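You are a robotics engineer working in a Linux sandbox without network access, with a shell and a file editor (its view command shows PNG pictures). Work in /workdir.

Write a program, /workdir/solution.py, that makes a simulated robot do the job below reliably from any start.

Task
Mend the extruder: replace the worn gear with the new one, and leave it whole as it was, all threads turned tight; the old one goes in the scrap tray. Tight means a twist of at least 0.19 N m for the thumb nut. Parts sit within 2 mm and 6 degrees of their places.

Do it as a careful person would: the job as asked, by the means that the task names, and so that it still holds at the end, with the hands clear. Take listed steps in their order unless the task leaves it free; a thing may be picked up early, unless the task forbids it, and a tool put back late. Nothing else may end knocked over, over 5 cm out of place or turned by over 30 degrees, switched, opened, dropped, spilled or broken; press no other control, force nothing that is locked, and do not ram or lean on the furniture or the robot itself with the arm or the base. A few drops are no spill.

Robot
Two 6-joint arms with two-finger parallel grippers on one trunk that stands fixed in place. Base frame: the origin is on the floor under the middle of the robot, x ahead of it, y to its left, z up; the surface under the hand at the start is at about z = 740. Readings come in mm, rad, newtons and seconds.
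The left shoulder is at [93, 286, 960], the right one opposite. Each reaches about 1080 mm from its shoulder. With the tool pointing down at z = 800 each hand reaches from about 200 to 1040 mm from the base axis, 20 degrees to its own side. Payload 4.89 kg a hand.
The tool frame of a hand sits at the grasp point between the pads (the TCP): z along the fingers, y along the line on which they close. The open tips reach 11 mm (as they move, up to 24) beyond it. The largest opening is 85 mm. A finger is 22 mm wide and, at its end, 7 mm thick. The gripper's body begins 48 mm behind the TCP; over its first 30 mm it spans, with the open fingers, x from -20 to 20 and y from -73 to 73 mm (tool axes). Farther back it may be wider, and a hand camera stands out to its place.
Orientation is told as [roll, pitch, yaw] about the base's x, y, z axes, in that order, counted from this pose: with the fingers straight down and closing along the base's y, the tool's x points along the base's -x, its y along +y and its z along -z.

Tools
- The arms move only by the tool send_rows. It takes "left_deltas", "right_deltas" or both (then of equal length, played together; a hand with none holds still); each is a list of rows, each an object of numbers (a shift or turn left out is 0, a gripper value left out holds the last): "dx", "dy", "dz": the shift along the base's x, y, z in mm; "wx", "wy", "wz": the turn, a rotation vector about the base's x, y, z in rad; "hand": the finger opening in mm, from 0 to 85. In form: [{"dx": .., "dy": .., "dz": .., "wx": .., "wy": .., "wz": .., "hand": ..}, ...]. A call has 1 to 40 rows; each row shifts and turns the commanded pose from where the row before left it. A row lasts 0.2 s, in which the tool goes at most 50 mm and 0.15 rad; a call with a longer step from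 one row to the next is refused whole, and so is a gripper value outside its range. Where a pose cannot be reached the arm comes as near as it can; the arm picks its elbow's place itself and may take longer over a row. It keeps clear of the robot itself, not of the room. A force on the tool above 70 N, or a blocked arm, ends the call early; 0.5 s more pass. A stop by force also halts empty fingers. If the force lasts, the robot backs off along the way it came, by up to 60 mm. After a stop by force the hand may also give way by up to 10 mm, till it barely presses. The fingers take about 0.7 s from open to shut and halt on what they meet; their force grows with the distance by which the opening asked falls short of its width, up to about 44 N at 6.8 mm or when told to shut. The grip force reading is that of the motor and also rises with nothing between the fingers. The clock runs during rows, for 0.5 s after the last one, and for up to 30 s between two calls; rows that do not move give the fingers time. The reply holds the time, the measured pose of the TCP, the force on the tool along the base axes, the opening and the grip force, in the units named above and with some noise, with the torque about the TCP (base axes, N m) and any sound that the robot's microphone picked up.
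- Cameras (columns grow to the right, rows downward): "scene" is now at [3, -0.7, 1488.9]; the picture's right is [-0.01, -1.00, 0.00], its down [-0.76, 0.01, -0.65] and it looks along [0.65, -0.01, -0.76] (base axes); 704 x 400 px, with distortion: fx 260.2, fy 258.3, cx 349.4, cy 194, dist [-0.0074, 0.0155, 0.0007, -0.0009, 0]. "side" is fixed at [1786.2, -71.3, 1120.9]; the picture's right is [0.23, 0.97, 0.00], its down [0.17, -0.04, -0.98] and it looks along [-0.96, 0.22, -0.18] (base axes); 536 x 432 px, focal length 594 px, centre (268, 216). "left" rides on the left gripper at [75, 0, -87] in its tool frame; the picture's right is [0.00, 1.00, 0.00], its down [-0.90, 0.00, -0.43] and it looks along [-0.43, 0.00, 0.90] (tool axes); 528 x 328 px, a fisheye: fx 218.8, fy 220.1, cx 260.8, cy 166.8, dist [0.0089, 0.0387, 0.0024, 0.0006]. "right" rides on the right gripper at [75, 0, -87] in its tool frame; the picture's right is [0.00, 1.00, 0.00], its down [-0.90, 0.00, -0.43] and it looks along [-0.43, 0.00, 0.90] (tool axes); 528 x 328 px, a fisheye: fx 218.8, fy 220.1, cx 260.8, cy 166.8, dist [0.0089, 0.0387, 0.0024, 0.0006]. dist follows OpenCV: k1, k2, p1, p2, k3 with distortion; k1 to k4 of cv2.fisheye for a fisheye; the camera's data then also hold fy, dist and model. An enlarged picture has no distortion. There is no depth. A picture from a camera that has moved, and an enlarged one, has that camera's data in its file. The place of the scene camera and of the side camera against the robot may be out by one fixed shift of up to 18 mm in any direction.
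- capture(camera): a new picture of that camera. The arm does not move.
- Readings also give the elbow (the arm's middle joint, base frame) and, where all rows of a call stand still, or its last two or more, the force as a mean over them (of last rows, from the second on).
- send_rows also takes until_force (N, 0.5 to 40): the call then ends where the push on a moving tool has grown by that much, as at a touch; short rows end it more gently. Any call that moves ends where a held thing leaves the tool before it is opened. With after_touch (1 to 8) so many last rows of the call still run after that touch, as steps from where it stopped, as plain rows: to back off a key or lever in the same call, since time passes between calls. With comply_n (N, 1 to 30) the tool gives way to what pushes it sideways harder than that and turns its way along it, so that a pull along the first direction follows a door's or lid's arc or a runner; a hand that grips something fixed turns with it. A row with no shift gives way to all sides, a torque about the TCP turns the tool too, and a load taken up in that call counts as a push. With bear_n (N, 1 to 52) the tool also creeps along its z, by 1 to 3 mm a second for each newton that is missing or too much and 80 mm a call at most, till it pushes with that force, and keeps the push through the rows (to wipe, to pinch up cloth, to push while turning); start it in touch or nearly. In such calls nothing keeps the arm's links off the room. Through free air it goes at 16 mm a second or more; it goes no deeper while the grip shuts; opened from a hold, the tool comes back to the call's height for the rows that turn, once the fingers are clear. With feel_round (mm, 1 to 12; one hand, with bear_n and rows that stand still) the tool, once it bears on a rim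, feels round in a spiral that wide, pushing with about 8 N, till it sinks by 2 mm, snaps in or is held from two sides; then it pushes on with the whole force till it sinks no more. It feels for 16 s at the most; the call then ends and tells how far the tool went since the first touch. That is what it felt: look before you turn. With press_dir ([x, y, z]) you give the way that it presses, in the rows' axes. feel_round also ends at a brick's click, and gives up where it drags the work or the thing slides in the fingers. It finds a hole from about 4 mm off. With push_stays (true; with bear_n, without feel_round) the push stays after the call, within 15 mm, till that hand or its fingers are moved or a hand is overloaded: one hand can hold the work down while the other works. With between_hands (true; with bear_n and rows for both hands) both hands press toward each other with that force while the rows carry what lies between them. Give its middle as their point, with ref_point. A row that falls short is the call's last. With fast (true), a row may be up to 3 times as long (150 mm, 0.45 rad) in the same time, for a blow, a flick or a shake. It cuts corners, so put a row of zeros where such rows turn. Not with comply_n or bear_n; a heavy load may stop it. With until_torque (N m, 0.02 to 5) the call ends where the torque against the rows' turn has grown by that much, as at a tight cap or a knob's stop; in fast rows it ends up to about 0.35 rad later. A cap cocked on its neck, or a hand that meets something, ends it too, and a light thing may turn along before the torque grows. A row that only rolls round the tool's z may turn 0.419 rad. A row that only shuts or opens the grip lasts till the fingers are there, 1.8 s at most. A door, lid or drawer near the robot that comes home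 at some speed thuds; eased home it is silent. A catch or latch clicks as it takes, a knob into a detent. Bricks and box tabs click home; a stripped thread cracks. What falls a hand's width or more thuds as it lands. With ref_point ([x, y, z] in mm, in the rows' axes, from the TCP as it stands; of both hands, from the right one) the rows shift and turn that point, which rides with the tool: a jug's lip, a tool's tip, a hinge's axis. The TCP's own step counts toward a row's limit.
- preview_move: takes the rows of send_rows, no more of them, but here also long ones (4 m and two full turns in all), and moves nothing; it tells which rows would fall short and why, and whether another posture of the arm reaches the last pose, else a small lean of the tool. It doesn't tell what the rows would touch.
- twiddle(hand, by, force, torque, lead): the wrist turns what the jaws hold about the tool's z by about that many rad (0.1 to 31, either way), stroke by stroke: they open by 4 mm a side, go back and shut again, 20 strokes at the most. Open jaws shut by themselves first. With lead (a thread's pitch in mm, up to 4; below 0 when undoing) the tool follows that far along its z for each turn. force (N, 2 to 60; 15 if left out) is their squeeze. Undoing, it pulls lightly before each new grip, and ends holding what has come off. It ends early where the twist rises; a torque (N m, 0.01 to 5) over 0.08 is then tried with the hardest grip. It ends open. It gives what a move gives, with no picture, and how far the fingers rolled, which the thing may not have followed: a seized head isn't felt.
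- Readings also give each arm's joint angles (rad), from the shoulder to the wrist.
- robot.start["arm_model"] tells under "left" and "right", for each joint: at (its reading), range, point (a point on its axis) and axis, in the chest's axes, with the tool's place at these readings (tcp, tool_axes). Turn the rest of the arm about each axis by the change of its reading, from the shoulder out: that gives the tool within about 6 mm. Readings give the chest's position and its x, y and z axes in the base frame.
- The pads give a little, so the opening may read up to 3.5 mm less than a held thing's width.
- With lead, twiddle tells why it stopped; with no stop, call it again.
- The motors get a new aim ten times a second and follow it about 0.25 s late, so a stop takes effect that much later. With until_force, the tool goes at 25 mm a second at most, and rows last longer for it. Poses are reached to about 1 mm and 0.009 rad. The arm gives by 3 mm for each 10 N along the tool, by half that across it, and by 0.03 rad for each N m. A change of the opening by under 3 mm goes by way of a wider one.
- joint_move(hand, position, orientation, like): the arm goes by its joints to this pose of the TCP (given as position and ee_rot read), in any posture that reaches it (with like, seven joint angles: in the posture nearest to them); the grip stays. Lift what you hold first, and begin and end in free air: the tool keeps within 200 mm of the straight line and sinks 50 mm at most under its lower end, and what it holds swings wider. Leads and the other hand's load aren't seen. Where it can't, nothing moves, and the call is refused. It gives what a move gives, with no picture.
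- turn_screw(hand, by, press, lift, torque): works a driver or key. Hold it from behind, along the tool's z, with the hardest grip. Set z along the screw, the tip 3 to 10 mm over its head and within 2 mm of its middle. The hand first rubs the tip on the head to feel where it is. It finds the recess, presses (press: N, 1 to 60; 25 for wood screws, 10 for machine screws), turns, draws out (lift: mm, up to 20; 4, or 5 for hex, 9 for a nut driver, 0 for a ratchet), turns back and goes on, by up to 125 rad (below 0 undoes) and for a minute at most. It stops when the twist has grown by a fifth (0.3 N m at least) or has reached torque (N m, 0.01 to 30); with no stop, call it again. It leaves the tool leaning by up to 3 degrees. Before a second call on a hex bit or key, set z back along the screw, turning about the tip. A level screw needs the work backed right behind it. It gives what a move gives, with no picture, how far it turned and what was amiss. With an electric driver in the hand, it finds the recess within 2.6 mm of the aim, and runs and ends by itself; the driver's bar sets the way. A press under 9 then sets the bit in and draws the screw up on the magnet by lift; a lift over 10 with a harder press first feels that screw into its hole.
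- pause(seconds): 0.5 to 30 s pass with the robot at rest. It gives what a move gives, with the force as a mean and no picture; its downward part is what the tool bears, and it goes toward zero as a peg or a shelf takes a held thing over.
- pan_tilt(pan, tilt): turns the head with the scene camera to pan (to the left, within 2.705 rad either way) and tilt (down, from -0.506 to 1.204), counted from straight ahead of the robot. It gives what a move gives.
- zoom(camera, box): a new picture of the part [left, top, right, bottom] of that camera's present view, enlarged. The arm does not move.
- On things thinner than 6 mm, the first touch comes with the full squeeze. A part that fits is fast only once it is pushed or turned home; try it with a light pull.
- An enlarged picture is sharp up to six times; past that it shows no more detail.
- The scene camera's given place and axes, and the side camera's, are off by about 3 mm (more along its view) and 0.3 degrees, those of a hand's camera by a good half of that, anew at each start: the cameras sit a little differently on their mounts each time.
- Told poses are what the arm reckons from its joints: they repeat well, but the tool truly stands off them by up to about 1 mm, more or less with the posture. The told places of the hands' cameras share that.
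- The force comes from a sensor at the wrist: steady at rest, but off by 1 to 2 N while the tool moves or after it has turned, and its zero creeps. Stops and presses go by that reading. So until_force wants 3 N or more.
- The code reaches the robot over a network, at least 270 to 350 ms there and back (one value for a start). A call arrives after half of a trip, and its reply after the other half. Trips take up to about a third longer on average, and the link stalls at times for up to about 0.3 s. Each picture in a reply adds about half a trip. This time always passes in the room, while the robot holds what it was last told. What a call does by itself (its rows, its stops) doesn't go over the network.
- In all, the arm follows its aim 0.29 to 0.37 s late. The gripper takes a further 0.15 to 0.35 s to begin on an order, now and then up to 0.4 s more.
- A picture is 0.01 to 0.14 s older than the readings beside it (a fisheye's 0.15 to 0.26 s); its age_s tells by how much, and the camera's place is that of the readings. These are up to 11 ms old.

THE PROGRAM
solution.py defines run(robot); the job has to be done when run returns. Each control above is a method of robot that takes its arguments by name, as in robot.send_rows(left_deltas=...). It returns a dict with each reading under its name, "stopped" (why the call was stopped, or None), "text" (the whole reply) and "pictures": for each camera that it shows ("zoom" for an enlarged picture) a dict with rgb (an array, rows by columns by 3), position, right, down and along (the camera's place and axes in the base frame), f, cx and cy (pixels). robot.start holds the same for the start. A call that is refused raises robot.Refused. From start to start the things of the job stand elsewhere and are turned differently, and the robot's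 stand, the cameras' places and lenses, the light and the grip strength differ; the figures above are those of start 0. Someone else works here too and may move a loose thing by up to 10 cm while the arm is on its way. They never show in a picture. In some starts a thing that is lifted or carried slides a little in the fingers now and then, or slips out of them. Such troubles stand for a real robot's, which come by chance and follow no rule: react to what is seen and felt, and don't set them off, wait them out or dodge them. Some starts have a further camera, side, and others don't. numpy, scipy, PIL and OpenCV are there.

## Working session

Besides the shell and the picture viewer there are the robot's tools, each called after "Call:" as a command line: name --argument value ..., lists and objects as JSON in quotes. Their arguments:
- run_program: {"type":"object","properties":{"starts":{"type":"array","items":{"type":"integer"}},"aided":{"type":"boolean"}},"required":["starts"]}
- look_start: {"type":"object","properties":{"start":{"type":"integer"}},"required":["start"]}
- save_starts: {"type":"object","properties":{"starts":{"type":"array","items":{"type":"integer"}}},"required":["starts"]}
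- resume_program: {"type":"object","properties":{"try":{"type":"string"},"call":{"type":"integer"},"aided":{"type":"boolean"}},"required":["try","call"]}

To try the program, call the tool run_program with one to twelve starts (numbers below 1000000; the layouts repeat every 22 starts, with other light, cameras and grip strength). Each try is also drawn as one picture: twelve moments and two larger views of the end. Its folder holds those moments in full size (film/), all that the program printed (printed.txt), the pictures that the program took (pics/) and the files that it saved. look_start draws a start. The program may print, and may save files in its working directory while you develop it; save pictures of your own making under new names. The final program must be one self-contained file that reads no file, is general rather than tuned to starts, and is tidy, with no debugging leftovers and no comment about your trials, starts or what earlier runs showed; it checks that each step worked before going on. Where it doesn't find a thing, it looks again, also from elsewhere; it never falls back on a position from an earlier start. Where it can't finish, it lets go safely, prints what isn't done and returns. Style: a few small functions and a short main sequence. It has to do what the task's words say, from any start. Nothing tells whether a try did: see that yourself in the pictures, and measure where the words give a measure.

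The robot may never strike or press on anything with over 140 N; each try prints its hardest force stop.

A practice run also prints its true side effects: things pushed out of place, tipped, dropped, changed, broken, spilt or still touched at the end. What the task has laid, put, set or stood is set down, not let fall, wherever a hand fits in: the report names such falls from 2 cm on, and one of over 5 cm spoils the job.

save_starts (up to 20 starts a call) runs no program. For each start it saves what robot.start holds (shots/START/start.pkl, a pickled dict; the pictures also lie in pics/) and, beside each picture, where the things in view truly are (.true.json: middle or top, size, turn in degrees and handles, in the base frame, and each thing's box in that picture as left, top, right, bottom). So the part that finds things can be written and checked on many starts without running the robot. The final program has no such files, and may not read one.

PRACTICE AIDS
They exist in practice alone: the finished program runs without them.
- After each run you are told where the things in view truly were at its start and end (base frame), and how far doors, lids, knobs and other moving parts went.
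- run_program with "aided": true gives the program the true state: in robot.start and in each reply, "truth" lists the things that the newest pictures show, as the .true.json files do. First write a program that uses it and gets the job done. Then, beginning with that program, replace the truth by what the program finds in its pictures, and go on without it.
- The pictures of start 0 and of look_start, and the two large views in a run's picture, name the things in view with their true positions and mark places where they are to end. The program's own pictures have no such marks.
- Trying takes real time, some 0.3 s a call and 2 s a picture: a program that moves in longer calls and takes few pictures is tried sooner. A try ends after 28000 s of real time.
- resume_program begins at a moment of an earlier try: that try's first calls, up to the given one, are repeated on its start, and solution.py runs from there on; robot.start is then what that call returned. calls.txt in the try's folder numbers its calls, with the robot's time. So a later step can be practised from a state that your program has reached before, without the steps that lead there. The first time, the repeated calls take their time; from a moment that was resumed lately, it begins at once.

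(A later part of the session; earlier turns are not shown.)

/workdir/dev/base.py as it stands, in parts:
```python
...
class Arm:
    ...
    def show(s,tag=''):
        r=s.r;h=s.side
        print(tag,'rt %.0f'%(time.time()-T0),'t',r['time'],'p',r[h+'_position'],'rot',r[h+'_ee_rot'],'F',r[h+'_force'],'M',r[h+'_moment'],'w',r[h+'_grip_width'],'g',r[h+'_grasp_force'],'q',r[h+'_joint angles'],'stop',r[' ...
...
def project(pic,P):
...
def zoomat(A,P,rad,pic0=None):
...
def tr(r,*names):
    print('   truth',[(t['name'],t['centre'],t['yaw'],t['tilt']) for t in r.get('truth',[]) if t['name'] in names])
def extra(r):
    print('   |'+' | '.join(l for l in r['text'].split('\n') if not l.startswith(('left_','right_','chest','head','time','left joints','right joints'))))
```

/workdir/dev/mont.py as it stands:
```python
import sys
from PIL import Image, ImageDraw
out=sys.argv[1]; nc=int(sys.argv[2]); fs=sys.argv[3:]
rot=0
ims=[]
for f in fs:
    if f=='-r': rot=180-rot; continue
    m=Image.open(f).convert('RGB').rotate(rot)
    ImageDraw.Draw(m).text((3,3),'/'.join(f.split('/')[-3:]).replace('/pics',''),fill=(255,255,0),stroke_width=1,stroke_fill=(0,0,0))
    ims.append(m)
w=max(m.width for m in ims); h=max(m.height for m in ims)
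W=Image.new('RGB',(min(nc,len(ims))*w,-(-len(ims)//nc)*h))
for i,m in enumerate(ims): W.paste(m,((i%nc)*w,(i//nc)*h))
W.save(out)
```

```bash
cd /workdir; ls runs; cat runs/008*/printed.txt | cut -c1-260
```

```text
002_start1
004_start1
005_start1
006_start1
007_start1
008_start1
 rt 259 t 187.9 p [799.9, 69.4, 842.1] rot [0.005, -0.001, 2.334] F [-4.3, 0.5, 3.5] M [-0.09, -0.71, 0.08] w 38.8 g 0.0 q [0.278, 0.923, 0.0, 0.99, 1.909, 1.567, 2.609] stop None
tw rt 341 t 252.1 p [799.9, 69.1, 844.8] rot [-0.011, 0.007, 2.333] F [-4.5, 0.3, 3.9] M [-0.06, -0.72, 0.09] w 38.8 g 0.0 q [0.281, 0.915, 0.0, 1.004, 1.93, 1.578, 2.615] stop None
   |fingers rolled: -12.566 | strokes: 5
   truth [('thumb nut', [861.0, 8.0, 817.0], 135.0, 0), ('thumb nut', [800.0, 69.0, 823.0], 134.0, 0)]
tw rt 363 t 270.8 p [800.0, 69.2, 849.7] rot [-0.011, 0.007, 2.333] F [-4.4, 0.7, 3.3] M [-0.09, -0.72, 0.06] w 26.0 g 43.5 q [0.281, 0.909, 0.0, 0.998, 1.92, 1.576, 2.613] stop it has come off its thread and is still held
   |fingers rolled: -3.142 | strokes: 2 | stopped: it has come off its thread and is still held
   truth [('thumb nut', [861.0, 8.0, 817.0], 135.0, 0), ('thumb nut', [801.0, 69.0, 828.0], -46.0, 1)]
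   truth [('thumb nut', [861.0, 8.0, 817.0], 135.0, 0), ('thumb nut', [801.0, 69.0, 828.0], -46.0, 1)]
lift rt 372 t 273.9 p [800.1, 69.2, 865.1] rot [-0.011, 0.007, 2.333] F [0.2, 0.0, 0.2] M [-0.01, 0.03, 0.0] w 26.0 g 44.3 q [0.279, 0.897, 0.0, 0.983, 1.89, 1.576, 2.613] stop None
   |
   truth [('thumb nut', [861.0, 8.0, 817.0], 135.0, 0), ('thumb nut', [801.0, 69.0, 843.0], -46.0, 1)]
lift rt 374 t 275.3 p [799.7, 69.2, 894.8] rot [-0.011, 0.007, 2.333] F [0.2, -0.1, 0.2] M [0.0, 0.03, 0.01] w 26.0 g 43.9 q [0.279, 0.873, 0.0, 0.949, 1.833, 1.576, 2.613] stop None
   truth [('thumb nut', [861.0, 8.0, 817.0], 135.0, 0), ('thumb nut', [801.0, 69.0, 873.0], -46.0, 1)]
[ 1.64 -2.76 -5.51] [ 1.6 -3.2 -5.6] [-0.04 -0.44 -0.09] [801.3  66.  889.2] [-0.011, 0.007, 2.333]
[-5.8   3.76  4.95] [-5.3  4.1  5.4] [ 0.46 -0.1   0.36] [796.   70.1 894.6] [-0.011, 0.007, 2.333]
[1.28 2.75 0.52] [ 1.   2.5 -0.3] [ 0.18 -0.35 -0.46] [797.   72.6 894.3] [-0.011, 0.007, 2.333]
[ 5.22  3.79 -5.97] [ 5.2  3.9 -5. ] [ 0.16 -0.24  0.51] [802.2  76.5 889.3] [-0.011, 0.007, 2.333]
[ 4.29 -5.6   2.76] [ 4.1 -5.   2.1] [-0.03  0.36 -0.15] [806.3  71.5 891.4] [-0.011, 0.007, 2.333]
[-3.89  4.36  0.5 ] [-3.6  4.2  0.9] [0.26 0.2  0.25] [802.7  75.7 892.3] [-0.011, 0.007, 2.333]
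[-2.4  -0.93 -5.66] [-2.3 -1.1 -5.9] [0.36 0.03 0.01] [800.4  74.6 886.4] [-0.011, 0.007, 2.333]
[-4.51  2.05  1.77] [-4.9  2.1  1.8] [-0.03  0.08  0.04] [795.5  76.7 888.2] [-0.011, 0.007, 2.333]
[ 1.38 -1.4   5.97] [ 1.2 -1.1  6.8] [-0.21  0.38  0.87] [796.7  75.6 895. ] [-0.011, 0.007, 2.333]
[5.77 2.23 1.81] [6.  1.8 1. ] [ 0.02 -0.05  0.06] [802.7  77.4 896. ] [-0.011, 0.007, 2.333]
[ 2.26 -1.33 -4.38] [ 1.8 -1.  -4.2] [-0.44  0.28  0.24] [804.5  76.4 891.8] [-0.011, 0.007, 2.333]
[ 2.66  0.3  -2.28] [ 3.3 -0.5 -1.9] [ 0.2  -0.52  0.62] [807.8  75.9 889.9] [-0.011, 0.007, 2.333]
[-0.17  4.67  5.21] [0.  5.2 4.9] [0.37 0.01 0.31] [807.8  81.1 894.8] [-0.011, 0.007, 2.333]
[-1.71  0.86 -2.14] [-1.7  0.9 -2.2] [0.38 0.05 0.25] [806.1  82.  892.6] [-0.011, 0.007, 2.333]
[ 1.13 -1.95 -1.3 ] [ 0.7 -2.  -1.3] [-0.05  0.    0.25] [806.8  80.  891.3] [-0.011, 0.007, 2.333]
[ 4.68 -3.27  1.48] [ 4.8 -2.9  1.2] [ 0.07  0.37 -0.03] [811.6  77.1 892.5] [-0.011, 0.007, 2.333]
[-4.99  3.99  3.45] [-4.8  3.2  3.6] [ 0.26 -0.42  0.12] [806.8  80.3 896.1] [-0.011, 0.007, 2.333]
[-3.13  4.52 -5.3 ] [-2.8  5.3 -4.7] [0.59 0.36 0.72] [804.   85.6 891.4] [-0.011, 0.007, 2.333]
[-1.97 -4.2  -0.6 ] [-2.3 -4.3 -1. ] [0.26 0.26 0.32] [801.7  81.3 890.4] [-0.011, 0.007, 2.333]
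[ 3.56 -3.23 -5.38] [ 3.5 -3.7 -5.5] [ 0.2  -0.21  0.2 ] [805.2  77.6 884.9] [-0.011, 0.007, 2.333]
[-1.15 -3.62 -4.91] [-1.3 -3.6 -4.7] [ 0.05 -0.19  0.41] [803.9  74.  880.2] [-0.011, 0.007, 2.333]
[ 0.96 -2.42  2.06] [ 1.1 -2.1  2.3] [0.19 0.13 0.65] [805.   71.9 882.5] [-0.011, 0.007, 2.333]
[-3.61  5.31 -1.62] [-3.3  5.5 -1.5] [0.5  0.32 0.77] [801.7  77.4 881. ] [-0.011, 0.007, 2.333]
[-4.73  1.55  5.13] [-5.2  1.1  4.8] [ 0.03 -0.13  0.44] [796.5  78.5 885.8] [-0.011, 0.007, 2.333]
[-0.72  5.46 -0.  ] [-0.6  5.6 -0.3] [0.15 0.01 0.14] [795.9  84.1 885.5] [-0.011, 0.007, 2.333]
[-0.9   1.44  5.94] [-1.   1.1  5.9] [ 0.05 -0.33  0.1 ] [794.9  85.2 891.4] [-0.011, 0.007, 2.333]
[ 5.39 -0.48  3.09] [ 5.9 -0.3  3.3] [ 0.56 -0.15  0.31] [800.8  84.9 894.7] [-0.011, 0.007, 2.333]
[-0.03  0.35  3.43] [0.  0.2 3.1] [ 0.59 -0.3  -0.02] [800.8  85.1 897.8] [-0.011, 0.007, 2.333]
[-1.02  2.81  2.53] [-1.5  2.9  2.8] [ 0.11 -0.21  0.25] [799.3  88.  900.6] [-0.011, 0.007, 2.333]
[ 5.18 -4.62  2.75] [ 5.5 -4.2  2.7] [0.43 0.21 0.2 ] [804.8  83.8 903.3] [-0.011, 0.007, 2.333]
[ 1.03  1.12 -1.16] [ 1.1  1.  -1.2] [0.5  0.09 0.16] [805.9  84.8 902.1] [-0.011, 0.007, 2.333]
[0.87 1.15 1.1 ] [0.8 0.8 0.9] [ 0.43 -0.26 -0.04] [806.7  85.6 903. ] [-0.011, 0.007, 2.333]
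[-0.84  1.13  0.94] [-1.1  1.   1. ] [ 0.17 -0.39  0.02] [805.6  86.6 904. ] [-0.011, 0.007, 2.333]
[ 0.77 -0.05 -0.64] [0. 0. 0.] [-0.6  -0.34  0.66] [805.6  86.6 904. ] [-0.011, 0.007, 2.333]
[ 0.72  1.02 -0.56] [ 1.4  1.  -1.2] [ 0.08 -0.36  0.02] [807.   87.6 902.8] [-0.011, 0.007, 2.333]
[ 0.09 -0.14  1.03] [-0.1 -0.2  1.1] [-0.11 -0.42  0.09] [806.9  87.4 903.9] [-0.011, 0.007, 2.333]
[-1.1   0.56  0.27] [-0.8  1.   0. ] [ 0.19  0.02 -0.18] [806.1  88.4 903.9] [-0.011, 0.007, 2.333]
[-1.13  0.53 -1.16] [-1.2  0.2 -1.2] [ 0.12 -0.31 -0.22] [804.9  88.6 902.7] [-0.011, 0.007, 2.333]
[0.62 0.03 1.03] [0.3 0.2 1.1] [-0.2  -0.14 -0.15] [805.2  88.8 903.8] [-0.011, 0.007, 2.333]
[-1.04  0.82 -1.04] [-1.   1.3 -0.7] [-0.16  0.34  0.19] [804.2  90.1 903.1] [-0.011, 0.007, 2.333]
[-0.37 -0.17  1.12] [ 0.2 -0.2  0.9] [ 0.41  0.31 -0.03] [804.4  89.9 904. ] [-0.011, 0.007, 2.333]
[ 0.15 -0.58 -0.62] [-0.1 -1.1 -0.2] [ 0.16 -0.21  0.39] [804.3  88.8 903.8] [-0.011, 0.007, 2.333]
[ 0.93 -0.66 -0.9 ] [ 1.2  0.1 -1. ] [0.43 0.55 0.29] [805.5  88.9 902.8] [-0.011, 0.007, 2.333]
[-0.51  0.21  0.13] [-1.3  0.  -0.2] [-0.36  0.34 -0.04] [804.2  88.9 902.6] [-0.011, 0.007, 2.333]
[ 0.74  0.15 -0.51] [ 0.9  0.  -0.6] [-0.2   0.19 -0.13] [805.1  88.9 902. ] [-0.011, 0.007, 2.333]
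[-0.21  0.76 -5.  ] [ 0.1  1.1 -5.4] [ 0.11  0.53 -0.53] [805.2  90.  896.6] [-0.011, 0.007, 2.333]
[ 1.1  -0.31  5.  ] [ 0.7 -0.2  5.4] [-0.29  0.64 -0.13] [805.9  89.8 902. ] [-0.011, 0.007, 2.333]
[ 0.23  0.84 -5.  ] [ 0.   1.  -4.6] [-0.52  0.8   0.27] [805.9  90.8 897.4] [-0.011, 0.007, 2.333]
[-0.22  0.98  5.  ] [0.1 0.  4.8] [-0.2  -0.18  0.07] [806.   90.8 902.2] [-0.011, 0.007, 2.333]
[ 0.77 -0.2  -5.  ] [ 1.1  0.  -5.6] [ 0.13  0.02 -0.53] [807.1  90.8 896.6] [-0.011, 0.007, 2.333]
[-1.18 -0.32  5.  ] [-1.   0.   5.1] [ 0.31  0.34 -0.43] [806.1  90.8 901.7] [-0.011, 0.007, 2.333]
[ 0.37 -0.54 -5.  ] [-0.1 -0.8 -4.8] [-0.16  0.08 -0.23] [806.   90.  896.9] [-0.011, 0.007, 2.333]
[ 1.07 -0.9   5.  ] [ 1.  -0.9  4.9] [-0.23  0.08 -0.33] [807.   89.1 901.8] [-0.011, 0.007, 2.333]
[-1.06 -0.29 -5.  ] [-0.7 -0.1 -4.4] [0.13 0.27 0.27] [806.3  89.  897.4] [-0.011, 0.007, 2.333]
[-0.03  1.14  5.  ] [-0.1  1.3  5. ] [0.06 0.43 0.27] [806.2  90.3 902.4] [-0.011, 0.007, 2.333]
[-0.46 -0.55 -5.  ] [-0.9 -1.2 -5.6] [-0.38 -0.22 -0.33] [805.3  89.1 896.8] [-0.011, 0.007, 2.333]
[0.92 0.03 5.  ] [ 1.1 -0.2  5. ] [-0.2  -0.45 -0.33] [806.4  88.9 901.8] [-0.011, 0.007, 2.333]
[ 1.19 -0.44 -5.  ] [ 0.9  0.1 -5. ] [-0.49  0.09 -0.33] [807.3  89.  896.8] [-0.011, 0.007, 2.333]
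[0.91 0.75 5.  ] [1.3 1.  4.9] [-0.1   0.34 -0.43] [808.6  90.  901.7] [-0.011, 0.007, 2.333]
[ 1.1   1.02 -5.  ] [ 1.2  0.9 -4.8] [ 0.    0.22 -0.23] [809.8  90.9 896.9] [-0.011, 0.007, 2.333]
 rt 523 t 378.4 p [809.8, 90.9, 896.9] rot [-0.011, 0.007, 2.333] F [-0.2, -0.4, 0.1] M [0.04, -0.03, 0.02] w 26.0 g 43.2 q [0.251, 0.871, 0.0, 0.948, 1.829, 1.576, 2.583] stop None
```

```bash
cd /workdir && cat >> dev/base.py <<'E'
KEYS=['dx','dy','dz','wx','wy','wz']
class Hand(Arm):
    def __init__(s,robot,side):
        super().__init__(robot,side); s.sync()
    @property
    def twist(s):
        q=s.r[s.side+'_joint angles']; return q[6] if s.side=='left' else -q[6]
    def sync(s):
        q=s.r[s.side+'_joint angles']; y=q[6]-q[0] if s.side=='left' else q[0]-q[6]
        e=s.r[s.side+'_ee_rot'][2]; s.yaw=e+2*np.pi*np.round((y-e)/2/np.pi)
        s.cmd=s.pos; s.lean=(s.rot*Rot.from_euler('z',-s.yaw)).as_rotvec()
    def path(s,p=None,yaw=None,lean=(0,0,0),step=45,hand=None):
        p=s.cmd if p is None else np.array(p,float); yaw=s.yaw if yaw is None else yaw; lean=np.array(lean,float)
        n=int(max(1,np.ceil(np.linalg.norm(p-s.cmd)/step),np.ceil((abs(yaw-s.yaw)+np.linalg.norm(lean-s.lean))/0.145)))
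        R=[Rot.from_rotvec(s.lean+(lean-s.lean)*t)*Rot.from_euler('z',s.yaw+(yaw-s.yaw)*t) for t in np.linspace(0,1,n+1)]
        rows=[dict(zip(KEYS,map(float,np.r_[(p-s.cmd)/n,(b*a.inv()).as_rotvec()]))) for a,b in zip(R,R[1:])]
        if hand is not None: rows[0]['hand']=hand
        s.cmd,s.yaw,s.lean=p,yaw,lean
        return rows
    def roll(s,by,dz=0,step=.415):
        n=int(np.ceil(abs(by)/step)); s.yaw+=by; s.cmd=s.cmd+[0,0,dz]
        return [dict(wz=by/n,dz=dz/n) if dz else dict(wz=by/n)]*n if n else []
    def play(s,rows,tag='',**k):
        while rows:
            s.rows(rows[:40],**k); rows=rows[40:]
            if s.r['stopped']: break
        s.show(tag+' e=%s'%np.round(s.pos-s.cmd,1))
        if s.r['stopped'] or k: extra(s.r)
        if s.r['stopped'] or 'bear_n' in k or 'comply_n' in k: s.sync()
        return s.r
    def to(s,p,yaw=None,tag='to',hand=None,step=45,lean=(0,0,0),**k):
        rows=[]
        if yaw is not None and abs(yaw-s.yaw)>.6 and np.linalg.norm(s.lean)<.02: rows=s.path()+s.roll(yaw-s.yaw)
        return s.play(rows+s.path(p,yaw,lean,step,hand),tag,**k)
E
cat dev/base.py > solution.py; cat >> solution.py <<'E'
def run(robot):
    L=Hand(robot,'left')
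    c=np.array([830.5,38.9,810]); a=np.array([800.1,69.3,824]); b=np.array([860.9,8.5,824])
    Y=np.radians(-135); Z=lambda p,z:np.array([p[0],p[1],z])
    for nut,park in ((a,[720,110]),(b,[690,150])):
        L.to(Z(nut,900),Y,hand=38); L.to(Z(nut,860)); zoomat(L,nut,25)
        L.play(L.roll(-2.9-L.twist)+L.path(Z(nut,836.5),step=10),'down')
        for i in range(9):
            rows=[] if i==0 else [{'hand':34}]+L.roll(-5.8)
            rows+=[{'hand':15}]
            if i==0:
                L.play(rows+[{},{},{}],'grip')
                for k in range(4): L.play(L.roll(.03)+[{},{},{}],'break')
                L.play(L.roll(5.68)+L.path(L.cmd+[0,0,.92]),'stroke')
            else:
                try: L.play(rows+L.roll(5.8,.92 if nut is a else 0),'stroke')
                except robot.Refused as e:
                    print(e); L.yaw-=5.8; L.cmd[2]-=.92; L.play(rows+L.roll(5.8)+L.path(L.cmd+[0,0,.92]),'stroke')
            tr(L.r,'thumb nut')
            if i>=5 or nut is b:
                z=L.cmd[2]
                r=L.to(L.cmd+[0,0,5],step=2.5,until_force=5,tag='pull')
                if not r['stopped']: break
                L.to(Z(nut,836.5+.92*(i+1)))
        L.to(Z(nut,862),step=10); L.to(Z(nut,862),Y); tr(zoomat(L,L.pos-[0,0,25],40),'thumb nut')
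        L.to(Z(park,862)); L.to(Z(park,775)); L.to(Z(park,760),step=2,until_force=4,tag='set')
        L.play([{'hand':40}]+L.path(L.cmd+[0,0,30]),'up'); tr(zoomat(L,Z(park,754),30),'thumb nut')
        L.to(Z(park,870))
    Y2=np.radians(-45)
    L.to(Z(c,870),Y2,hand=54); zoomat(L,c,70)
    L.to(Z(c,824),step=15); L.play([{'hand':25},{}],'grip'); zoomat(L,c,70)
    L.to(Z(c,862),step=5,until_force=10,tag='lift'); tr(zoomat(L,L.pos-[0,0,14],70),'extruder cover')
    park=[660,90]
    L.to(Z(park,862),np.radians(-135)); L.to(Z(park,775)); L.to(Z(park,758),step=2,until_force=4,tag='set')
    L.play([{'hand':54}]+L.path(L.cmd+[0,0,40]),'up'); tr(zoomat(L,Z(park,751),70),'extruder cover')
    L.to(Z(park,870))
    for y in (45,-45,-135):
        L.to(Z(c,870),np.radians(y)); zoomat(L,Z(c,796),65)
    zoomat(L,Z(c,796),25)
    side=robot.start['pictures']['side']; u,v=project(side,Z(c,795))
    robot.zoom(camera='side',box=[int(u-44),int(v-36),int(u+44),int(v+36)])
E
```

```text
(no output)
```

Call:
run_program --starts '[1]' --aided true

```text
start 1: the program ran to its end; ended at 229 s after 87 calls; force stops 0; side effects: none; picture: runs/009_start1/film.png
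truly, at the start (base frame, mm): new gear middle [704.0, -11.0, 749.0], turned 80.0 degrees; extruder cover middle [831.0, 39.0, 804.0], turned 135.0 degrees; thumb nut middle [861.0, 8.0, 817.0], turned 135.0 degrees; thumb nut middle [800.0, 69.0, 817.0], turned 135.0 degrees; worn gear middle [831.0, 39.0, 787.0], turned 135.0 degrees; scrap top [869.0, -144.0, 744.0], turned 125.0 degrees; leaflet middle [615.0, -212.0, 873.0], turned 134.0 degrees; scrap tray middle [869.0, -144.0, 751.0], turned 125.0 degrees; spare part holder middle [583.0, 46.0, 750.0], turned 135.0 degrees; contour slice middle [946.0, -331.0, 745.0], turned 135.0 degrees
truly, at the end (base frame, mm): new gear middle [704.0, -11.0, 749.0], turned 80.0 degrees; extruder cover middle [660.0, 90.0, 745.0], turned 45.0 degrees; thumb nut middle [691.0, 151.0, 747.0], turned 20.0 degrees; thumb nut middle [720.0, 111.0, 747.0], turned 16.0 degrees; worn gear middle [831.0, 39.0, 787.0], turned 135.0 degrees; scrap top [869.0, -144.0, 744.0], turned 125.0 degrees; leaflet middle [615.0, -212.0, 873.0], turned 134.0 degrees; scrap tray middle [869.0, -144.0, 751.0], turned 125.0 degrees; spare part holder middle [583.0, 46.0, 750.0], turned 135.0 degrees; contour slice middle [1058.0, -217.0, 745.0], turned 135.0 degrees; contour slice middle [1001.0, -276.0, 745.0], turned 135.0 degrees; contour slice middle [946.0, -331.0, 745.0], turned 135.0 degrees
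7, 1.827, 1.573, -0.483] stop None
grip e=[-0.5 -0.2  0.7] rt 326 t 203.9 p [830.0, 38.7, 824.7] rot [0.0, 0.004, -0.787] F [-2.8, 0.1, 4.5] M [0.02, -0.45, 0.07] w 38.0 g 44.3 q [0.304, 1.059, 0.0, 0.77, 1.827, 1.573, -0.483] stop None
lift e=[-0.5  0.1  0.2] rt 333 t 207.1 p [830.0, 39.0, 862.2] rot [0.0, 0.004, -0.787] F [-0.3, 0.2, -0.4] M [-0.03, -0.02, -0.04] w 38.0 g 43.7 q [0.304, 1.03, 0.0, 0.731, 1.758, 1.573, -0.483] stop None
   |
   truth [('extruder cover', [830.0, 39.0, 842.0], 135.0, 1)]
to e=[-0.7  0.1 -0.4] rt 341 t 210.5 p [659.3, 90.1, 861.6] rot [0.002, 0.003, -2.349] F [2.5, -0.3, -2.2] M [0.05, 0.44, -0.07] w 38.0 g 43.7 q [0.307, 0.595, 0.0, 1.536, 2.136, 1.573, -2.044] stop None
to e=[-0.9 -0.1  0.3] rt 344 t 211.9 p [659.1, 89.9, 775.3] rot [0.004, 0.003, -2.349] F [2.5, -0.7, -2.3] M [0.1, 0.44, -0.06] w 38.0 g 44.0 q [0.307, 0.717, 0.0, 1.59, 2.311, 1.573, -2.042] stop None
set e=[-0.1  0.1  8. ] rt 347 t 214.1 p [659.9, 90.1, 766.0] rot [0.002, 0.003, -2.349] F [-0.1, 0.4, 0.6] M [-0.06, -0.03, 0.02] w 38.0 g 43.4 q [0.307, 0.733, 0.0, 1.59, 2.327, 1.573, -2.042] stop stopped in row 7 (left hand): the force on the tool changed by as much as was asked; the commanded pose now lies on the row's line, as far along as the tool got
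   |stopped in row 7 (left hand): the force on the tool changed by as much as was asked; the commanded pose now lies on the row's line, as far along as the tool got
up e=[-0.3 -0.1  0.7] rt 349 t 216.0 p [659.6, 90.0, 806.7] rot [0.002, 0.0, -2.356] F [0.2, 0.2, -0.1] M [-0.04, 0.06, 0.0] w 54.5 g 0.0 q [0.305, 0.672, 0.0, 1.573, 2.244, 1.571, -2.051] stop None
   truth [('extruder cover', [660.0, 90.0, 745.0], 45.0, 0)]
to e=[-0.5  0.2  0. ] rt 353 t 217.9 p [659.5, 90.2, 870.0] rot [0.0, 0.0, -2.358] F [0.3, 0.5, -0.2] M [-0.09, 0.06, 0.01] w 54.5 g 0.0 q [0.305, 0.586, 0.0, 1.525, 2.112, 1.571, -2.053] stop None
to e=[-0.2  0.   0.1] rt 356 t 221.5 p [830.3, 38.9, 870.1] rot [0.0, 0.002, 0.782] F [-6.3, 1.5, 5.2] M [-0.21, -1.04, 0.1] w 54.5 g 0.1 q [0.302, 1.025, 0.0, 0.721, 1.745, 1.569, 1.084] stop None
to e=[-0.2  0.1 -0.3] rt 361 t 224.2 p [830.3, 39.0, 869.7] rot [-0.005, 0.0, -0.791] F [-2.4, 1.0, 2.2] M [-0.16, -0.39, 0.06] w 54.5 g 0.1 q [0.302, 1.026, 0.0, 0.719, 1.742, 1.566, -0.489] stop None
to e=[-0.1  0.1  0. ] rt 366 t 227.0 p [830.4, 39.0, 870.0] rot [-0.002, -0.003, -2.361] F [0.3, 0.1, -0.2] M [-0.01, 0.06, 0.0] w 54.5 g 0.0 q [0.302, 1.028, 0.0, 0.716, 1.74, 1.569, -2.059] stop None
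```

```bash
cd /workdir; cat runs/009*/printed.txt | sed -E 's/ q \[[^]]*\]//; s/\.0,/,/g; s/stop None//' | cut -c1-220
```

```text
to e=[ 0.   0.2 -0.4] rt 4 t 3.9 p [800.1, 69.5, 899.6] rot [-0.005, 0.002, -2.356] F [4.9, -0.7, -3.4] M [0.08, 0.81, -0.08] w 38.4 g 0.0 
to e=[0.1 0.6 0.6] rt 5 t 5.1 p [800.2, 69.9, 860.6] rot [-0.002, 0.002, -2.356] F [5, -0.6, -3.5] M [0.08, 0.83, -0.07] w 38.4 g 0.0 
down e=[-0.3  0.7  0. ] rt 10 t 7.7 p [799.8, 70, 836.5] rot [-0.002, 0.002, 3.107] F [5.2, -0.7, -3.7] M [0.08, 0.85, -0.08] w 38.4 g 0.1 
grip e=[-0.3  0.2  0.1] rt 14 t 10.1 p [799.8, 69.5, 836.6] rot [0, 0.002, 3.107] F [5.5, -3.3, -3.5] M [0.05, 0.87, -0.1] w 26.0 g 41.1 
break e=[-0.3  0.2  0.1] rt 18 t 11.9 p [799.8, 69.5, 836.6] rot [0, 0.002, 3.131] F [5.7, -3.9, -3.8] M [0.11, 0.86, -0.12] w 26.0 g 41.1 
break e=[-0.3  0.2  0.1] rt 23 t 13.7 p [799.8, 69.5, 836.6] rot [0, 0.002, -3.119] F [5.4, -3.9, -3.6] M [0.12, 0.83, -0.1] w 26.0 g 40.9 
break e=[-0.3  0.2  0.1] rt 26 t 15.6 p [799.8, 69.5, 836.6] rot [0, 0.002, -3.091] F [5.6, -3.8, -3.8] M [0.11, 0.84, -0.09] w 26.0 g 40.9 
break e=[-0.3  0.1  0.1] rt 30 t 17.3 p [799.8, 69.4, 836.6] rot [0, 0.001, -3.063] F [5.5, -3.6, -3.7] M [0.06, 0.82, -0.11] w 26.0 g 41.0 
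stroke e=[-0.3 -0.1  0.2] rt 42 t 21.4 p [799.8, 69.2, 837.6] rot [-0.002, 0, 2.622] F [-4.6, 0.1, 4.7] M [-0.12, -0.76, 0.06] w 26.0 g 40.8 
   truth [('thumb nut', [861, 8, 817.0], 135, 0), ('thumb nut', [800, 69, 818.0], 107, 0)]
stroke e=[-0.3  0.   0.6] rt 57 t 29.8 p [799.8, 69.3, 838.9] rot [-0.003, 0.005, 2.625] F [-5.1, -2.5, 4.0] M [0.04, -0.8, 0.05] w 26.0 g 41.8 
   truth [('thumb nut', [861, 8, 817.0], 135, 0), ('thumb nut', [800, 69, 819.0], 80, 0)]
stroke e=[0.  0.1 0.8] rt 69 t 38.3 p [800.1, 69.4, 840.1] rot [0.002, 0.004, 2.627] F [-3.8, -2.3, 4.4] M [-0.19, -0.78, 0.06] w 25.6 g 40.1 
   truth [('thumb nut', [861, 8, 817.0], 135, 0), ('thumb nut', [800, 69, 820.0], 52, 0)]
stroke e=[-0.1  0.   1.4] rt 82 t 47.1 p [800, 69.3, 841.6] rot [0.003, 0, 2.623] F [-4.8, 0.2, 4.1] M [-0.14, -0.72, 0.03] w 25.6 g 43.5 
   truth [('thumb nut', [861, 8, 817.0], 135, 0), ('thumb nut', [800, 69, 821.0], 25, 0)]
stroke e=[ 0.  -0.1  2.1] rt 95 t 55.8 p [800.1, 69.2, 843.2] rot [-0.002, 0.001, 2.623] F [-3.6, -2.1, 4.3] M [-0.09, -0.85, 0.04] w 26.0 g 42.7 
   truth [('thumb nut', [861, 8, 817.0], 135, 0), ('thumb nut', [800, 69, 822.0], -3, 0)]
stroke e=[0.1 0.  2.6] rt 106 t 64.0 p [800.2, 69.3, 844.6] rot [0.007, 0, 2.625] F [-4.5, -2.4, 3.7] M [-0.14, -0.68, 0.05] w 26.0 g 41.6 
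   truth [('thumb nut', [861, 8, 817.0], 135, 0), ('thumb nut', [800, 69, 822.0], -30, 0)]
pull e=[ 0.1  0.1 -2.4] rt 109 t 65.4 p [800.2, 69.4, 844.6] rot [0.011, 0, 2.629] F [-0.3, -0.9, -0.7] M [-0.03, 0.01, 0.0] w 26.0 g 41.8 stop stopped in row 2 (left hand): the force on the tool changed by as much as wa
   |stopped in row 2 (left hand): the force on the tool changed by as much as was asked; the commanded pose now lies on the row's line, as far along as the tool got
to e=[0.  0.  2.5] rt 111 t 66.6 p [800.1, 69.3, 844.5] rot [0.002, 0.002, 2.62] F [-0.1, -2.1, 3.5] M [-0.29, 0.11, 0.03] w 26.0 g 41.1 
stroke e=[ 0.   0.2 -0.2] rt 123 t 75.3 p [800.1, 69.5, 842.7] rot [-0.009, -0.002, 2.621] F [-0.3, -0.5, -0.5] M [-0.01, 0.02, 0.03] w 25.6 g 41.9 
   truth [('thumb nut', [861, 8, 817.0], 135, 0), ('thumb nut', [801, 70, 823.0], -59, 0)]
pull e=[0.2 0.3 0.7] rt 126 t 76.6 p [800.3, 69.6, 848.6] rot [-0.009, -0.002, 2.62] F [0.1, 0.3, -0.2] M [-0.03, 0.02, -0.03] w 25.6 g 41.8 
   |
to e=[-0.2  0.3  0.3] rt 128 t 78.0 p [799.9, 69.6, 862.3] rot [-0.009, -0.002, 2.62] F [-0.1, 0.1, -0.6] M [-0.01, -0.01, -0.02] w 25.6 g 41.8 
to e=[-0.2  0.2  0. ] rt 135 t 82.1 p [799.9, 69.5, 862.0] rot [-0.012, 0, -2.36] F [9.6, -1.4, -7.9] M [0.22, 1.59, -0.15] w 25.6 g 42.0 
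   truth [('thumb nut', [861, 8, 817.0], 135, 0), ('thumb nut', [800, 70, 842.0], 16, 0)]
to e=[-0.8  0.8  0.3] rt 139 t 84.0 p [719.2, 110.8, 862.3] rot [-0.01, 0, -2.358] F [9.3, -1.5, -7.9] M [0.24, 1.57, -0.14] w 25.6 g 42.1 
to e=[0.2 0.5 0.4] rt 141 t 85.4 p [720.2, 110.5, 775.4] rot [-0.01, 0, -2.358] F [9.4, -1.7, -7.8] M [0.26, 1.55, -0.14] w 25.6 g 42.4 
set e=[-0.1  0.4  7.1] rt 144 t 87.6 p [719.9, 110.4, 767.1] rot [-0.012, 0, -2.358] F [0, -0.6, 0.7] M [0.06, -0.01, 0.01] w 25.6 g 42.1 stop stopped in row 7 (left hand): the force on the tool changed by as much as was
   |stopped in row 7 (left hand): the force on the tool changed by as much as was asked; the commanded pose now lies on the row's line, as far along as the tool got
up e=[0.2 0.3 0. ] rt 147 t 89.4 p [720.1, 110.7, 797.1] rot [0.002, 0, -2.358] F [-0.1, 0, 0.2] M [-0.01, -0.01, -0.03] w 40.4 g 0.0 
   truth [('thumb nut', [861, 8, 817.0], 135, 0), ('thumb nut', [720, 111, 747.0], 16, 0)]
to e=[-0.1  0.6 -0.4] rt 150 t 91.4 p [719.9, 110.6, 869.6] rot [0, 0, -2.358] F [0.1, -0.2, -0.3] M [0.01, 0.02, -0.03] w 40.4 g 0.1 
to e=[-0.5  0.2 -0.1] rt 152 t 93.9 p [860.4, 8.7, 899.9] rot [0.004, 0, -2.361] F [-0.3, 0.1, -0.2] M [-0.03, -0.05, -0.03] w 38.4 g 0.1 
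to e=[-0.5  0.1  0.4] rt 154 t 95.1 p [860.4, 8.6, 860.4] rot [0.004, 0, -2.361] F [0.2, 0.1, 0.0] M [-0.02, 0.01, 0.0] w 38.4 g 0.1 
down e=[0.1 0.2 0. ] rt 158 t 97.9 p [861, 8.7, 836.5] rot [0.003, 0, 3.061] F [0.4, 0.1, 0.4] M [0, 0.08, -0.01] w 38.4 g 0.1 
grip e=[0.1 0.1 0.1] rt 161 t 100.3 p [861, 8.6, 836.6] rot [0.003, 0, 3.061] F [0.5, 0.2, 0.3] M [0.01, 0.06, -0.01] w 26.0 g 41.3 
break e=[0.1 0.1 0.1] rt 165 t 102.2 p [861, 8.6, 836.6] rot [0.004, 0, 3.088] F [0.4, -0.1, 0.0] M [0.03, 0.04, -0.05] w 26.0 g 41.4 
break e=[0.1 0.1 0.1] rt 169 t 104.0 p [861, 8.6, 836.6] rot [0.004, 0, 3.119] F [0.3, -0.2, -0.1] M [0.03, 0.04, -0.05] w 26.0 g 40.9 
break e=[0.1 0.1 0.1] rt 172 t 105.8 p [861, 8.6, 836.6] rot [0.003, 0, -3.138] F [0.1, -0.1, 0.0] M [0.02, 0, -0.05] w 26.0 g 41.4 
break e=[0.1 0.1 0.1] rt 176 t 107.5 p [861, 8.6, 836.6] rot [0.003, 0, -3.103] F [0.3, 0, -0.2] M [0.01, 0.06, -0.06] w 26.0 g 41.2 
stroke e=[ 0.1 -0.3  0.1] rt 185 t 111.5 p [861, 8.2, 837.5] rot [0.004, 0, 2.58] F [-9.5, 1.4, 8.3] M [-0.2, -1.58, 0.13] w 26.0 g 40.8 
   truth [('thumb nut', [861, 8, 818.0], 107, 0), ('thumb nut', [720, 111, 747.0], 16, 0)]
pull e=[ 0.1 -0.3 -4.9] rt 189 t 113.1 p [861, 8.2, 837.5] rot [0.004, 0, 2.58] F [-0.3, 0.2, -1.6] M [0.02, 0.04, 0.01] w 26.0 g 41.2 stop stopped in row 2 (left hand): the force on the tool changed by as much as was as
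   |stopped in row 2 (left hand): the force on the tool changed by as much as was asked; the commanded pose now lies on the row's line, as far along as the tool got
to e=[ 0.1 -0.3  0.1] rt 192 t 114.3 p [861, 8.2, 837.5] rot [0.004, -0.002, 2.58] F [-0.6, 0.9, 0.0] M [-0.22, 0.01, -0.01] w 26.0 g 41.4 
stroke e=[-0.1 -0.1  1.3] rt 206 t 122.6 p [860.8, 8.4, 838.7] rot [-0.003, -0.002, 2.58] F [0.6, -0.9, 2.8] M [0.03, 0.03, -0.03] w 26.0 g 42.5 
   truth [('thumb nut', [861, 8, 819.0], 80, 0), ('thumb nut', [720, 111, 747.0], 16, 0)]
pull e=[-0.1 -0.1 -3.7] rt 209 t 124.2 p [860.8, 8.4, 838.7] rot [-0.004, -0.002, 2.578] F [-0.4, 0.1, -1.2] M [0.01, 0.03, 0.03] w 26.0 g 43.3 stop stopped in row 2 (left hand): the force on the tool changed by as much 
   |stopped in row 2 (left hand): the force on the tool changed by as much as was asked; the commanded pose now lies on the row's line, as far along as the tool got
to e=[-0.1 -0.1  0.4] rt 212 t 125.4 p [860.8, 8.4, 838.7] rot [-0.002, 0.001, 2.576] F [0.3, -0.2, -0.5] M [0.17, -0.03, 0.0] w 26.0 g 42.1 
stroke e=[-0.5 -0.1  1.6] rt 224 t 133.8 p [860.4, 8.4, 839.9] rot [-0.002, 0.001, 2.578] F [-0.1, -0.2, 2.2] M [-0.03, 0.01, -0.01] w 26.0 g 40.4 
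   truth [('thumb nut', [861, 8, 820.0], 52, 0), ('thumb nut', [720, 111, 747.0], 16, 0)]
pull e=[-0.5 -0.1 -3.4] rt 227 t 135.5 p [860.4, 8.4, 839.9] rot [-0.003, 0, 2.578] F [-0.9, 0.3, -1.4] M [0.06, -0.03, 0.03] w 26.0 g 40.1 stop stopped in row 2 (left hand): the force on the tool changed by as much as w
   |stopped in row 2 (left hand): the force on the tool changed by as much as was asked; the commanded pose now lies on the row's line, as far along as the tool got
to e=[-0.6 -0.1  0.6] rt 229 t 136.7 p [860.3, 8.4, 839.9] rot [-0.002, 0.003, 2.578] F [-0.3, -0.3, 0.0] M [0.16, -0.05, 0.01] w 25.6 g 39.8 
stroke e=[0.  0.  1.3] rt 240 t 144.9 p [860.9, 8.5, 840.6] rot [0.008, 0.002, 2.575] F [0.3, -3.4, 2.0] M [0.04, 0.03, -0.02] w 25.6 g 42.9 
   truth [('thumb nut', [861, 8, 821.0], 24, 0), ('thumb nut', [720, 111, 747.0], 16, 0)]
pull e=[ 0.1  0.  -3.7] rt 244 t 146.6 p [861, 8.5, 840.6] rot [0.008, 0.002, 2.575] F [-0.2, 0.1, -1.2] M [-0.04, 0.09, 0.0] w 25.6 g 42.7 stop stopped in row 2 (left hand): the force on the tool changed by as much as w
   |stopped in row 2 (left hand): the force on the tool changed by as much as was asked; the commanded pose now lies on the row's line, as far along as the tool got
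to e=[-0.1  0.   0.4] rt 245 t 147.8 p [860.8, 8.5, 840.6] rot [0.005, 0.005, 2.573] F [1, -2.4, 0.2] M [-0.21, 0.11, 0.01] w 25.6 g 42.8 
stroke e=[-0.1 -0.3  1.4] rt 258 t 156.0 p [860.8, 8.2, 841.6] rot [-0.005, 0, 2.578] F [0.5, -3.7, 1.5] M [0.06, -0.02, -0.01] w 25.6 g 39.2 
   truth [('thumb nut', [861, 8, 822.0], -3, 0), ('thumb nut', [720, 111, 747.0], 16, 0)]
pull e=[-0.1 -0.4 -3.7] rt 261 t 157.4 p [860.8, 8.1, 841.5] rot [-0.005, 0, 2.583] F [0.5, -1.5, -0.4] M [0.08, 0.03, -0.01] w 25.6 g 39.4 stop stopped in row 2 (left hand): the force on the tool changed by as much as w
   |stopped in row 2 (left hand): the force on the tool changed by as much as was asked; the commanded pose now lies on the row's line, as far along as the tool got
to e=[-0.1 -0.3  0.4] rt 263 t 158.7 p [860.8, 8.2, 841.5] rot [-0.005, 0.002, 2.58] F [0.8, -3.3, -0.1] M [0.07, -0.01, -0.03] w 25.6 g 39.2 
stroke e=[ 0.3 -0.2  1.4] rt 273 t 166.9 p [861.2, 8.3, 842.5] rot [0.005, 0, 2.571] F [0.5, -3.8, 2.2] M [0.08, 0.03, -0.03] w 26.0 g 41.0 
   truth [('thumb nut', [861, 8, 822.0], -31, 0), ('thumb nut', [720, 111, 747.0], 16, 0)]
pull e=[ 0.3 -0.1 -3.6] rt 276 t 168.4 p [861.2, 8.4, 842.5] rot [0.009, 0, 2.572] F [-0.5, -0.6, -0.1] M [-0.16, 0.04, -0.01] w 26.0 g 40.9 stop stopped in row 2 (left hand): the force on the tool changed by as much as 
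   |stopped in row 2 (left hand): the force on the tool changed by as much as was asked; the commanded pose now lies on the row's line, as far along as the tool got
to e=[ 0.2 -0.1  0.5] rt 277 t 169.7 p [861.1, 8.4, 842.5] rot [0.005, 0.004, 2.58] F [1, -2.7, 0.3] M [-0.24, 0.11, -0.02] w 26.0 g 41.1 
stroke e=[-0.1  0.4  1.2] rt 287 t 178.6 p [860.8, 8.9, 843.2] rot [-0.007, 0, 2.582] F [0.4, -3.4, 2.7] M [-0.05, 0.04, -0.03] w 26.0 g 42.3 
   truth [('thumb nut', [861, 9, 823.0], -58, 0), ('thumb nut', [720, 111, 747.0], 16, 0)]
pull e=[-0.3  0.6 -0.8] rt 290 t 180.0 p [860.6, 9.1, 846.2] rot [-0.009, -0.002, 2.582] F [0.5, -3, -1.6] M [-0.09, -0.03, 0.0] w 26.0 g 42.3 
   |
to e=[-0.1  1.2 -0.3] rt 292 t 181.4 p [860.8, 9.7, 861.7] rot [-0.01, -0.003, 2.578] F [0.2, 0.1, -0.9] M [-0.03, 0, 0.02] w 26.0 g 42.4 
to e=[-0.1  0.9  0.4] rt 297 t 185.2 p [860.8, 9.4, 862.4] rot [-0.009, -0.002, -2.346] F [9.2, -1.1, -7.9] M [0.15, 1.5, -0.13] w 26.0 g 41.8 
   truth [('thumb nut', [861, 10, 842.0], 20, 0), ('thumb nut', [720, 111, 747.0], 16, 0)]
to e=[-0.1  0.9  0.2] rt 302 t 187.7 p [689.9, 150.9, 862.2] rot [-0.009, -0.002, -2.353] F [9.5, -1.2, -8.0] M [0.2, 1.59, -0.12] w 26.0 g 41.9 
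to e=[0.4 0.8 0. ] rt 304 t 189.0 p [690.4, 150.8, 775.0] rot [-0.009, -0.002, -2.354] F [9.6, -1.1, -8.0] M [0.17, 1.57, -0.12] w 26.0 g 42.2 
set e=[0.4 0.9 7.5] rt 308 t 191.3 p [690.4, 150.9, 767.5] rot [-0.009, -0.002, -2.353] F [-0.1, -0.1, 0.3] M [0, -0.01, 0.0] w 26.0 g 41.5 stop stopped in row 7 (left hand): the force on the tool changed by as much as w
   |stopped in row 7 (left hand): the force on the tool changed by as much as was asked; the commanded pose now lies on the row's line, as far along as the tool got
up e=[-0.5  0.2 -0.9] rt 310 t 193.1 p [689.9, 151.1, 796.6] rot [-0.002, 0.003, -2.354] F [0, -0.2, -0.1] M [0.04, 0.01, -0.01] w 40.4 g 0.1 
   truth [('thumb nut', [691, 151, 747.0], 20, 0), ('thumb nut', [720, 111, 747.0], 16, 0)]
to e=[-1.   0.  -0.3] rt 313 t 195.0 p [689, 150, 869.7] rot [-0.002, 0.003, -2.352] F [0, -0.5, -0.4] M [0.07, 0, -0.02] w 40.4 g 0.1 
to e=[-0.2 -0.2  0.5] rt 317 t 198.7 p [830.3, 38.7, 870.5] rot [0, 0.004, -0.787] F [-2.8, 0.7, 2.2] M [-0.12, -0.46, 0.04] w 54.5 g 0.1 
to e=[-0.5 -0.2  0.5] rt 322 t 201.0 p [830, 38.7, 824.5] rot [0, 0.004, -0.787] F [-2.8, 0.1, 2.0] M [-0.01, -0.46, 0.05] w 54.5 g 0.0 
grip e=[-0.5 -0.2  0.7] rt 326 t 203.9 p [830, 38.7, 824.7] rot [0, 0.004, -0.787] F [-2.8, 0.1, 4.5] M [0.02, -0.45, 0.07] w 38.0 g 44.3 
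lift e=[-0.5  0.1  0.2] rt 333 t 207.1 p [830, 39, 862.2] rot [0, 0.004, -0.787] F [-0.3, 0.2, -0.4] M [-0.03, -0.02, -0.04] w 38.0 g 43.7 
   |
   truth [('extruder cover', [830, 39, 842.0], 135, 1)]
to e=[-0.7  0.1 -0.4] rt 341 t 210.5 p [659.3, 90.1, 861.6] rot [0.002, 0.003, -2.349] F [2.5, -0.3, -2.2] M [0.05, 0.44, -0.07] w 38.0 g 43.7 
to e=[-0.9 -0.1  0.3] rt 344 t 211.9 p [659.1, 89.9, 775.3] rot [0.004, 0.003, -2.349] F [2.5, -0.7, -2.3] M [0.1, 0.44, -0.06] w 38.0 g 44.0 
set e=[-0.1  0.1  8. ] rt 347 t 214.1 p [659.9, 90.1, 766.0] rot [0.002, 0.003, -2.349] F [-0.1, 0.4, 0.6] M [-0.06, -0.03, 0.02] w 38.0 g 43.4 stop stopped in row 7 (left hand): the force on the tool changed by as much 
   |stopped in row 7 (left hand): the force on the tool changed by as much as was asked; the commanded pose now lies on the row's line, as far along as the tool got
up e=[-0.3 -0.1  0.7] rt 349 t 216.0 p [659.6, 90, 806.7] rot [0.002, 0, -2.356] F [0.2, 0.2, -0.1] M [-0.04, 0.06, 0.0] w 54.5 g 0.0 
   truth [('extruder cover', [660, 90, 745.0], 45, 0)]
to e=[-0.5  0.2  0. ] rt 353 t 217.9 p [659.5, 90.2, 870.0] rot [0, 0, -2.358] F [0.3, 0.5, -0.2] M [-0.09, 0.06, 0.01] w 54.5 g 0.0 
to e=[-0.2  0.   0.1] rt 356 t 221.5 p [830.3, 38.9, 870.1] rot [0, 0.002, 0.782] F [-6.3, 1.5, 5.2] M [-0.21, -1.04, 0.1] w 54.5 g 0.1 
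to e=[-0.2  0.1 -0.3] rt 361 t 224.2 p [830.3, 39, 869.7] rot [-0.005, 0, -0.791] F [-2.4, 1, 2.2] M [-0.16, -0.39, 0.06] w 54.5 g 0.1 
to e=[-0.1  0.1  0. ] rt 366 t 227.0 p [830.4, 39, 870.0] rot [-0.002, -0.003, -2.361] F [0.3, 0.1, -0.2] M [-0.01, 0.06, 0.0] w 54.5 g 0.0 
```

```bash
cd /workdir && ls runs/009_start1/pics/*zoom.png | wc -l; python3 dev/mont.py pics/a.png 4 $(ls runs/009_start1/pics/*zoom.png | sed -n '2,3p;7,15p'); tail -4 runs/009_start1/calls.txt
```

```text
15
84 227.0 s send_rows
85 227.3 s zoom
86 228.0 s zoom
87 228.5 s zoom
```

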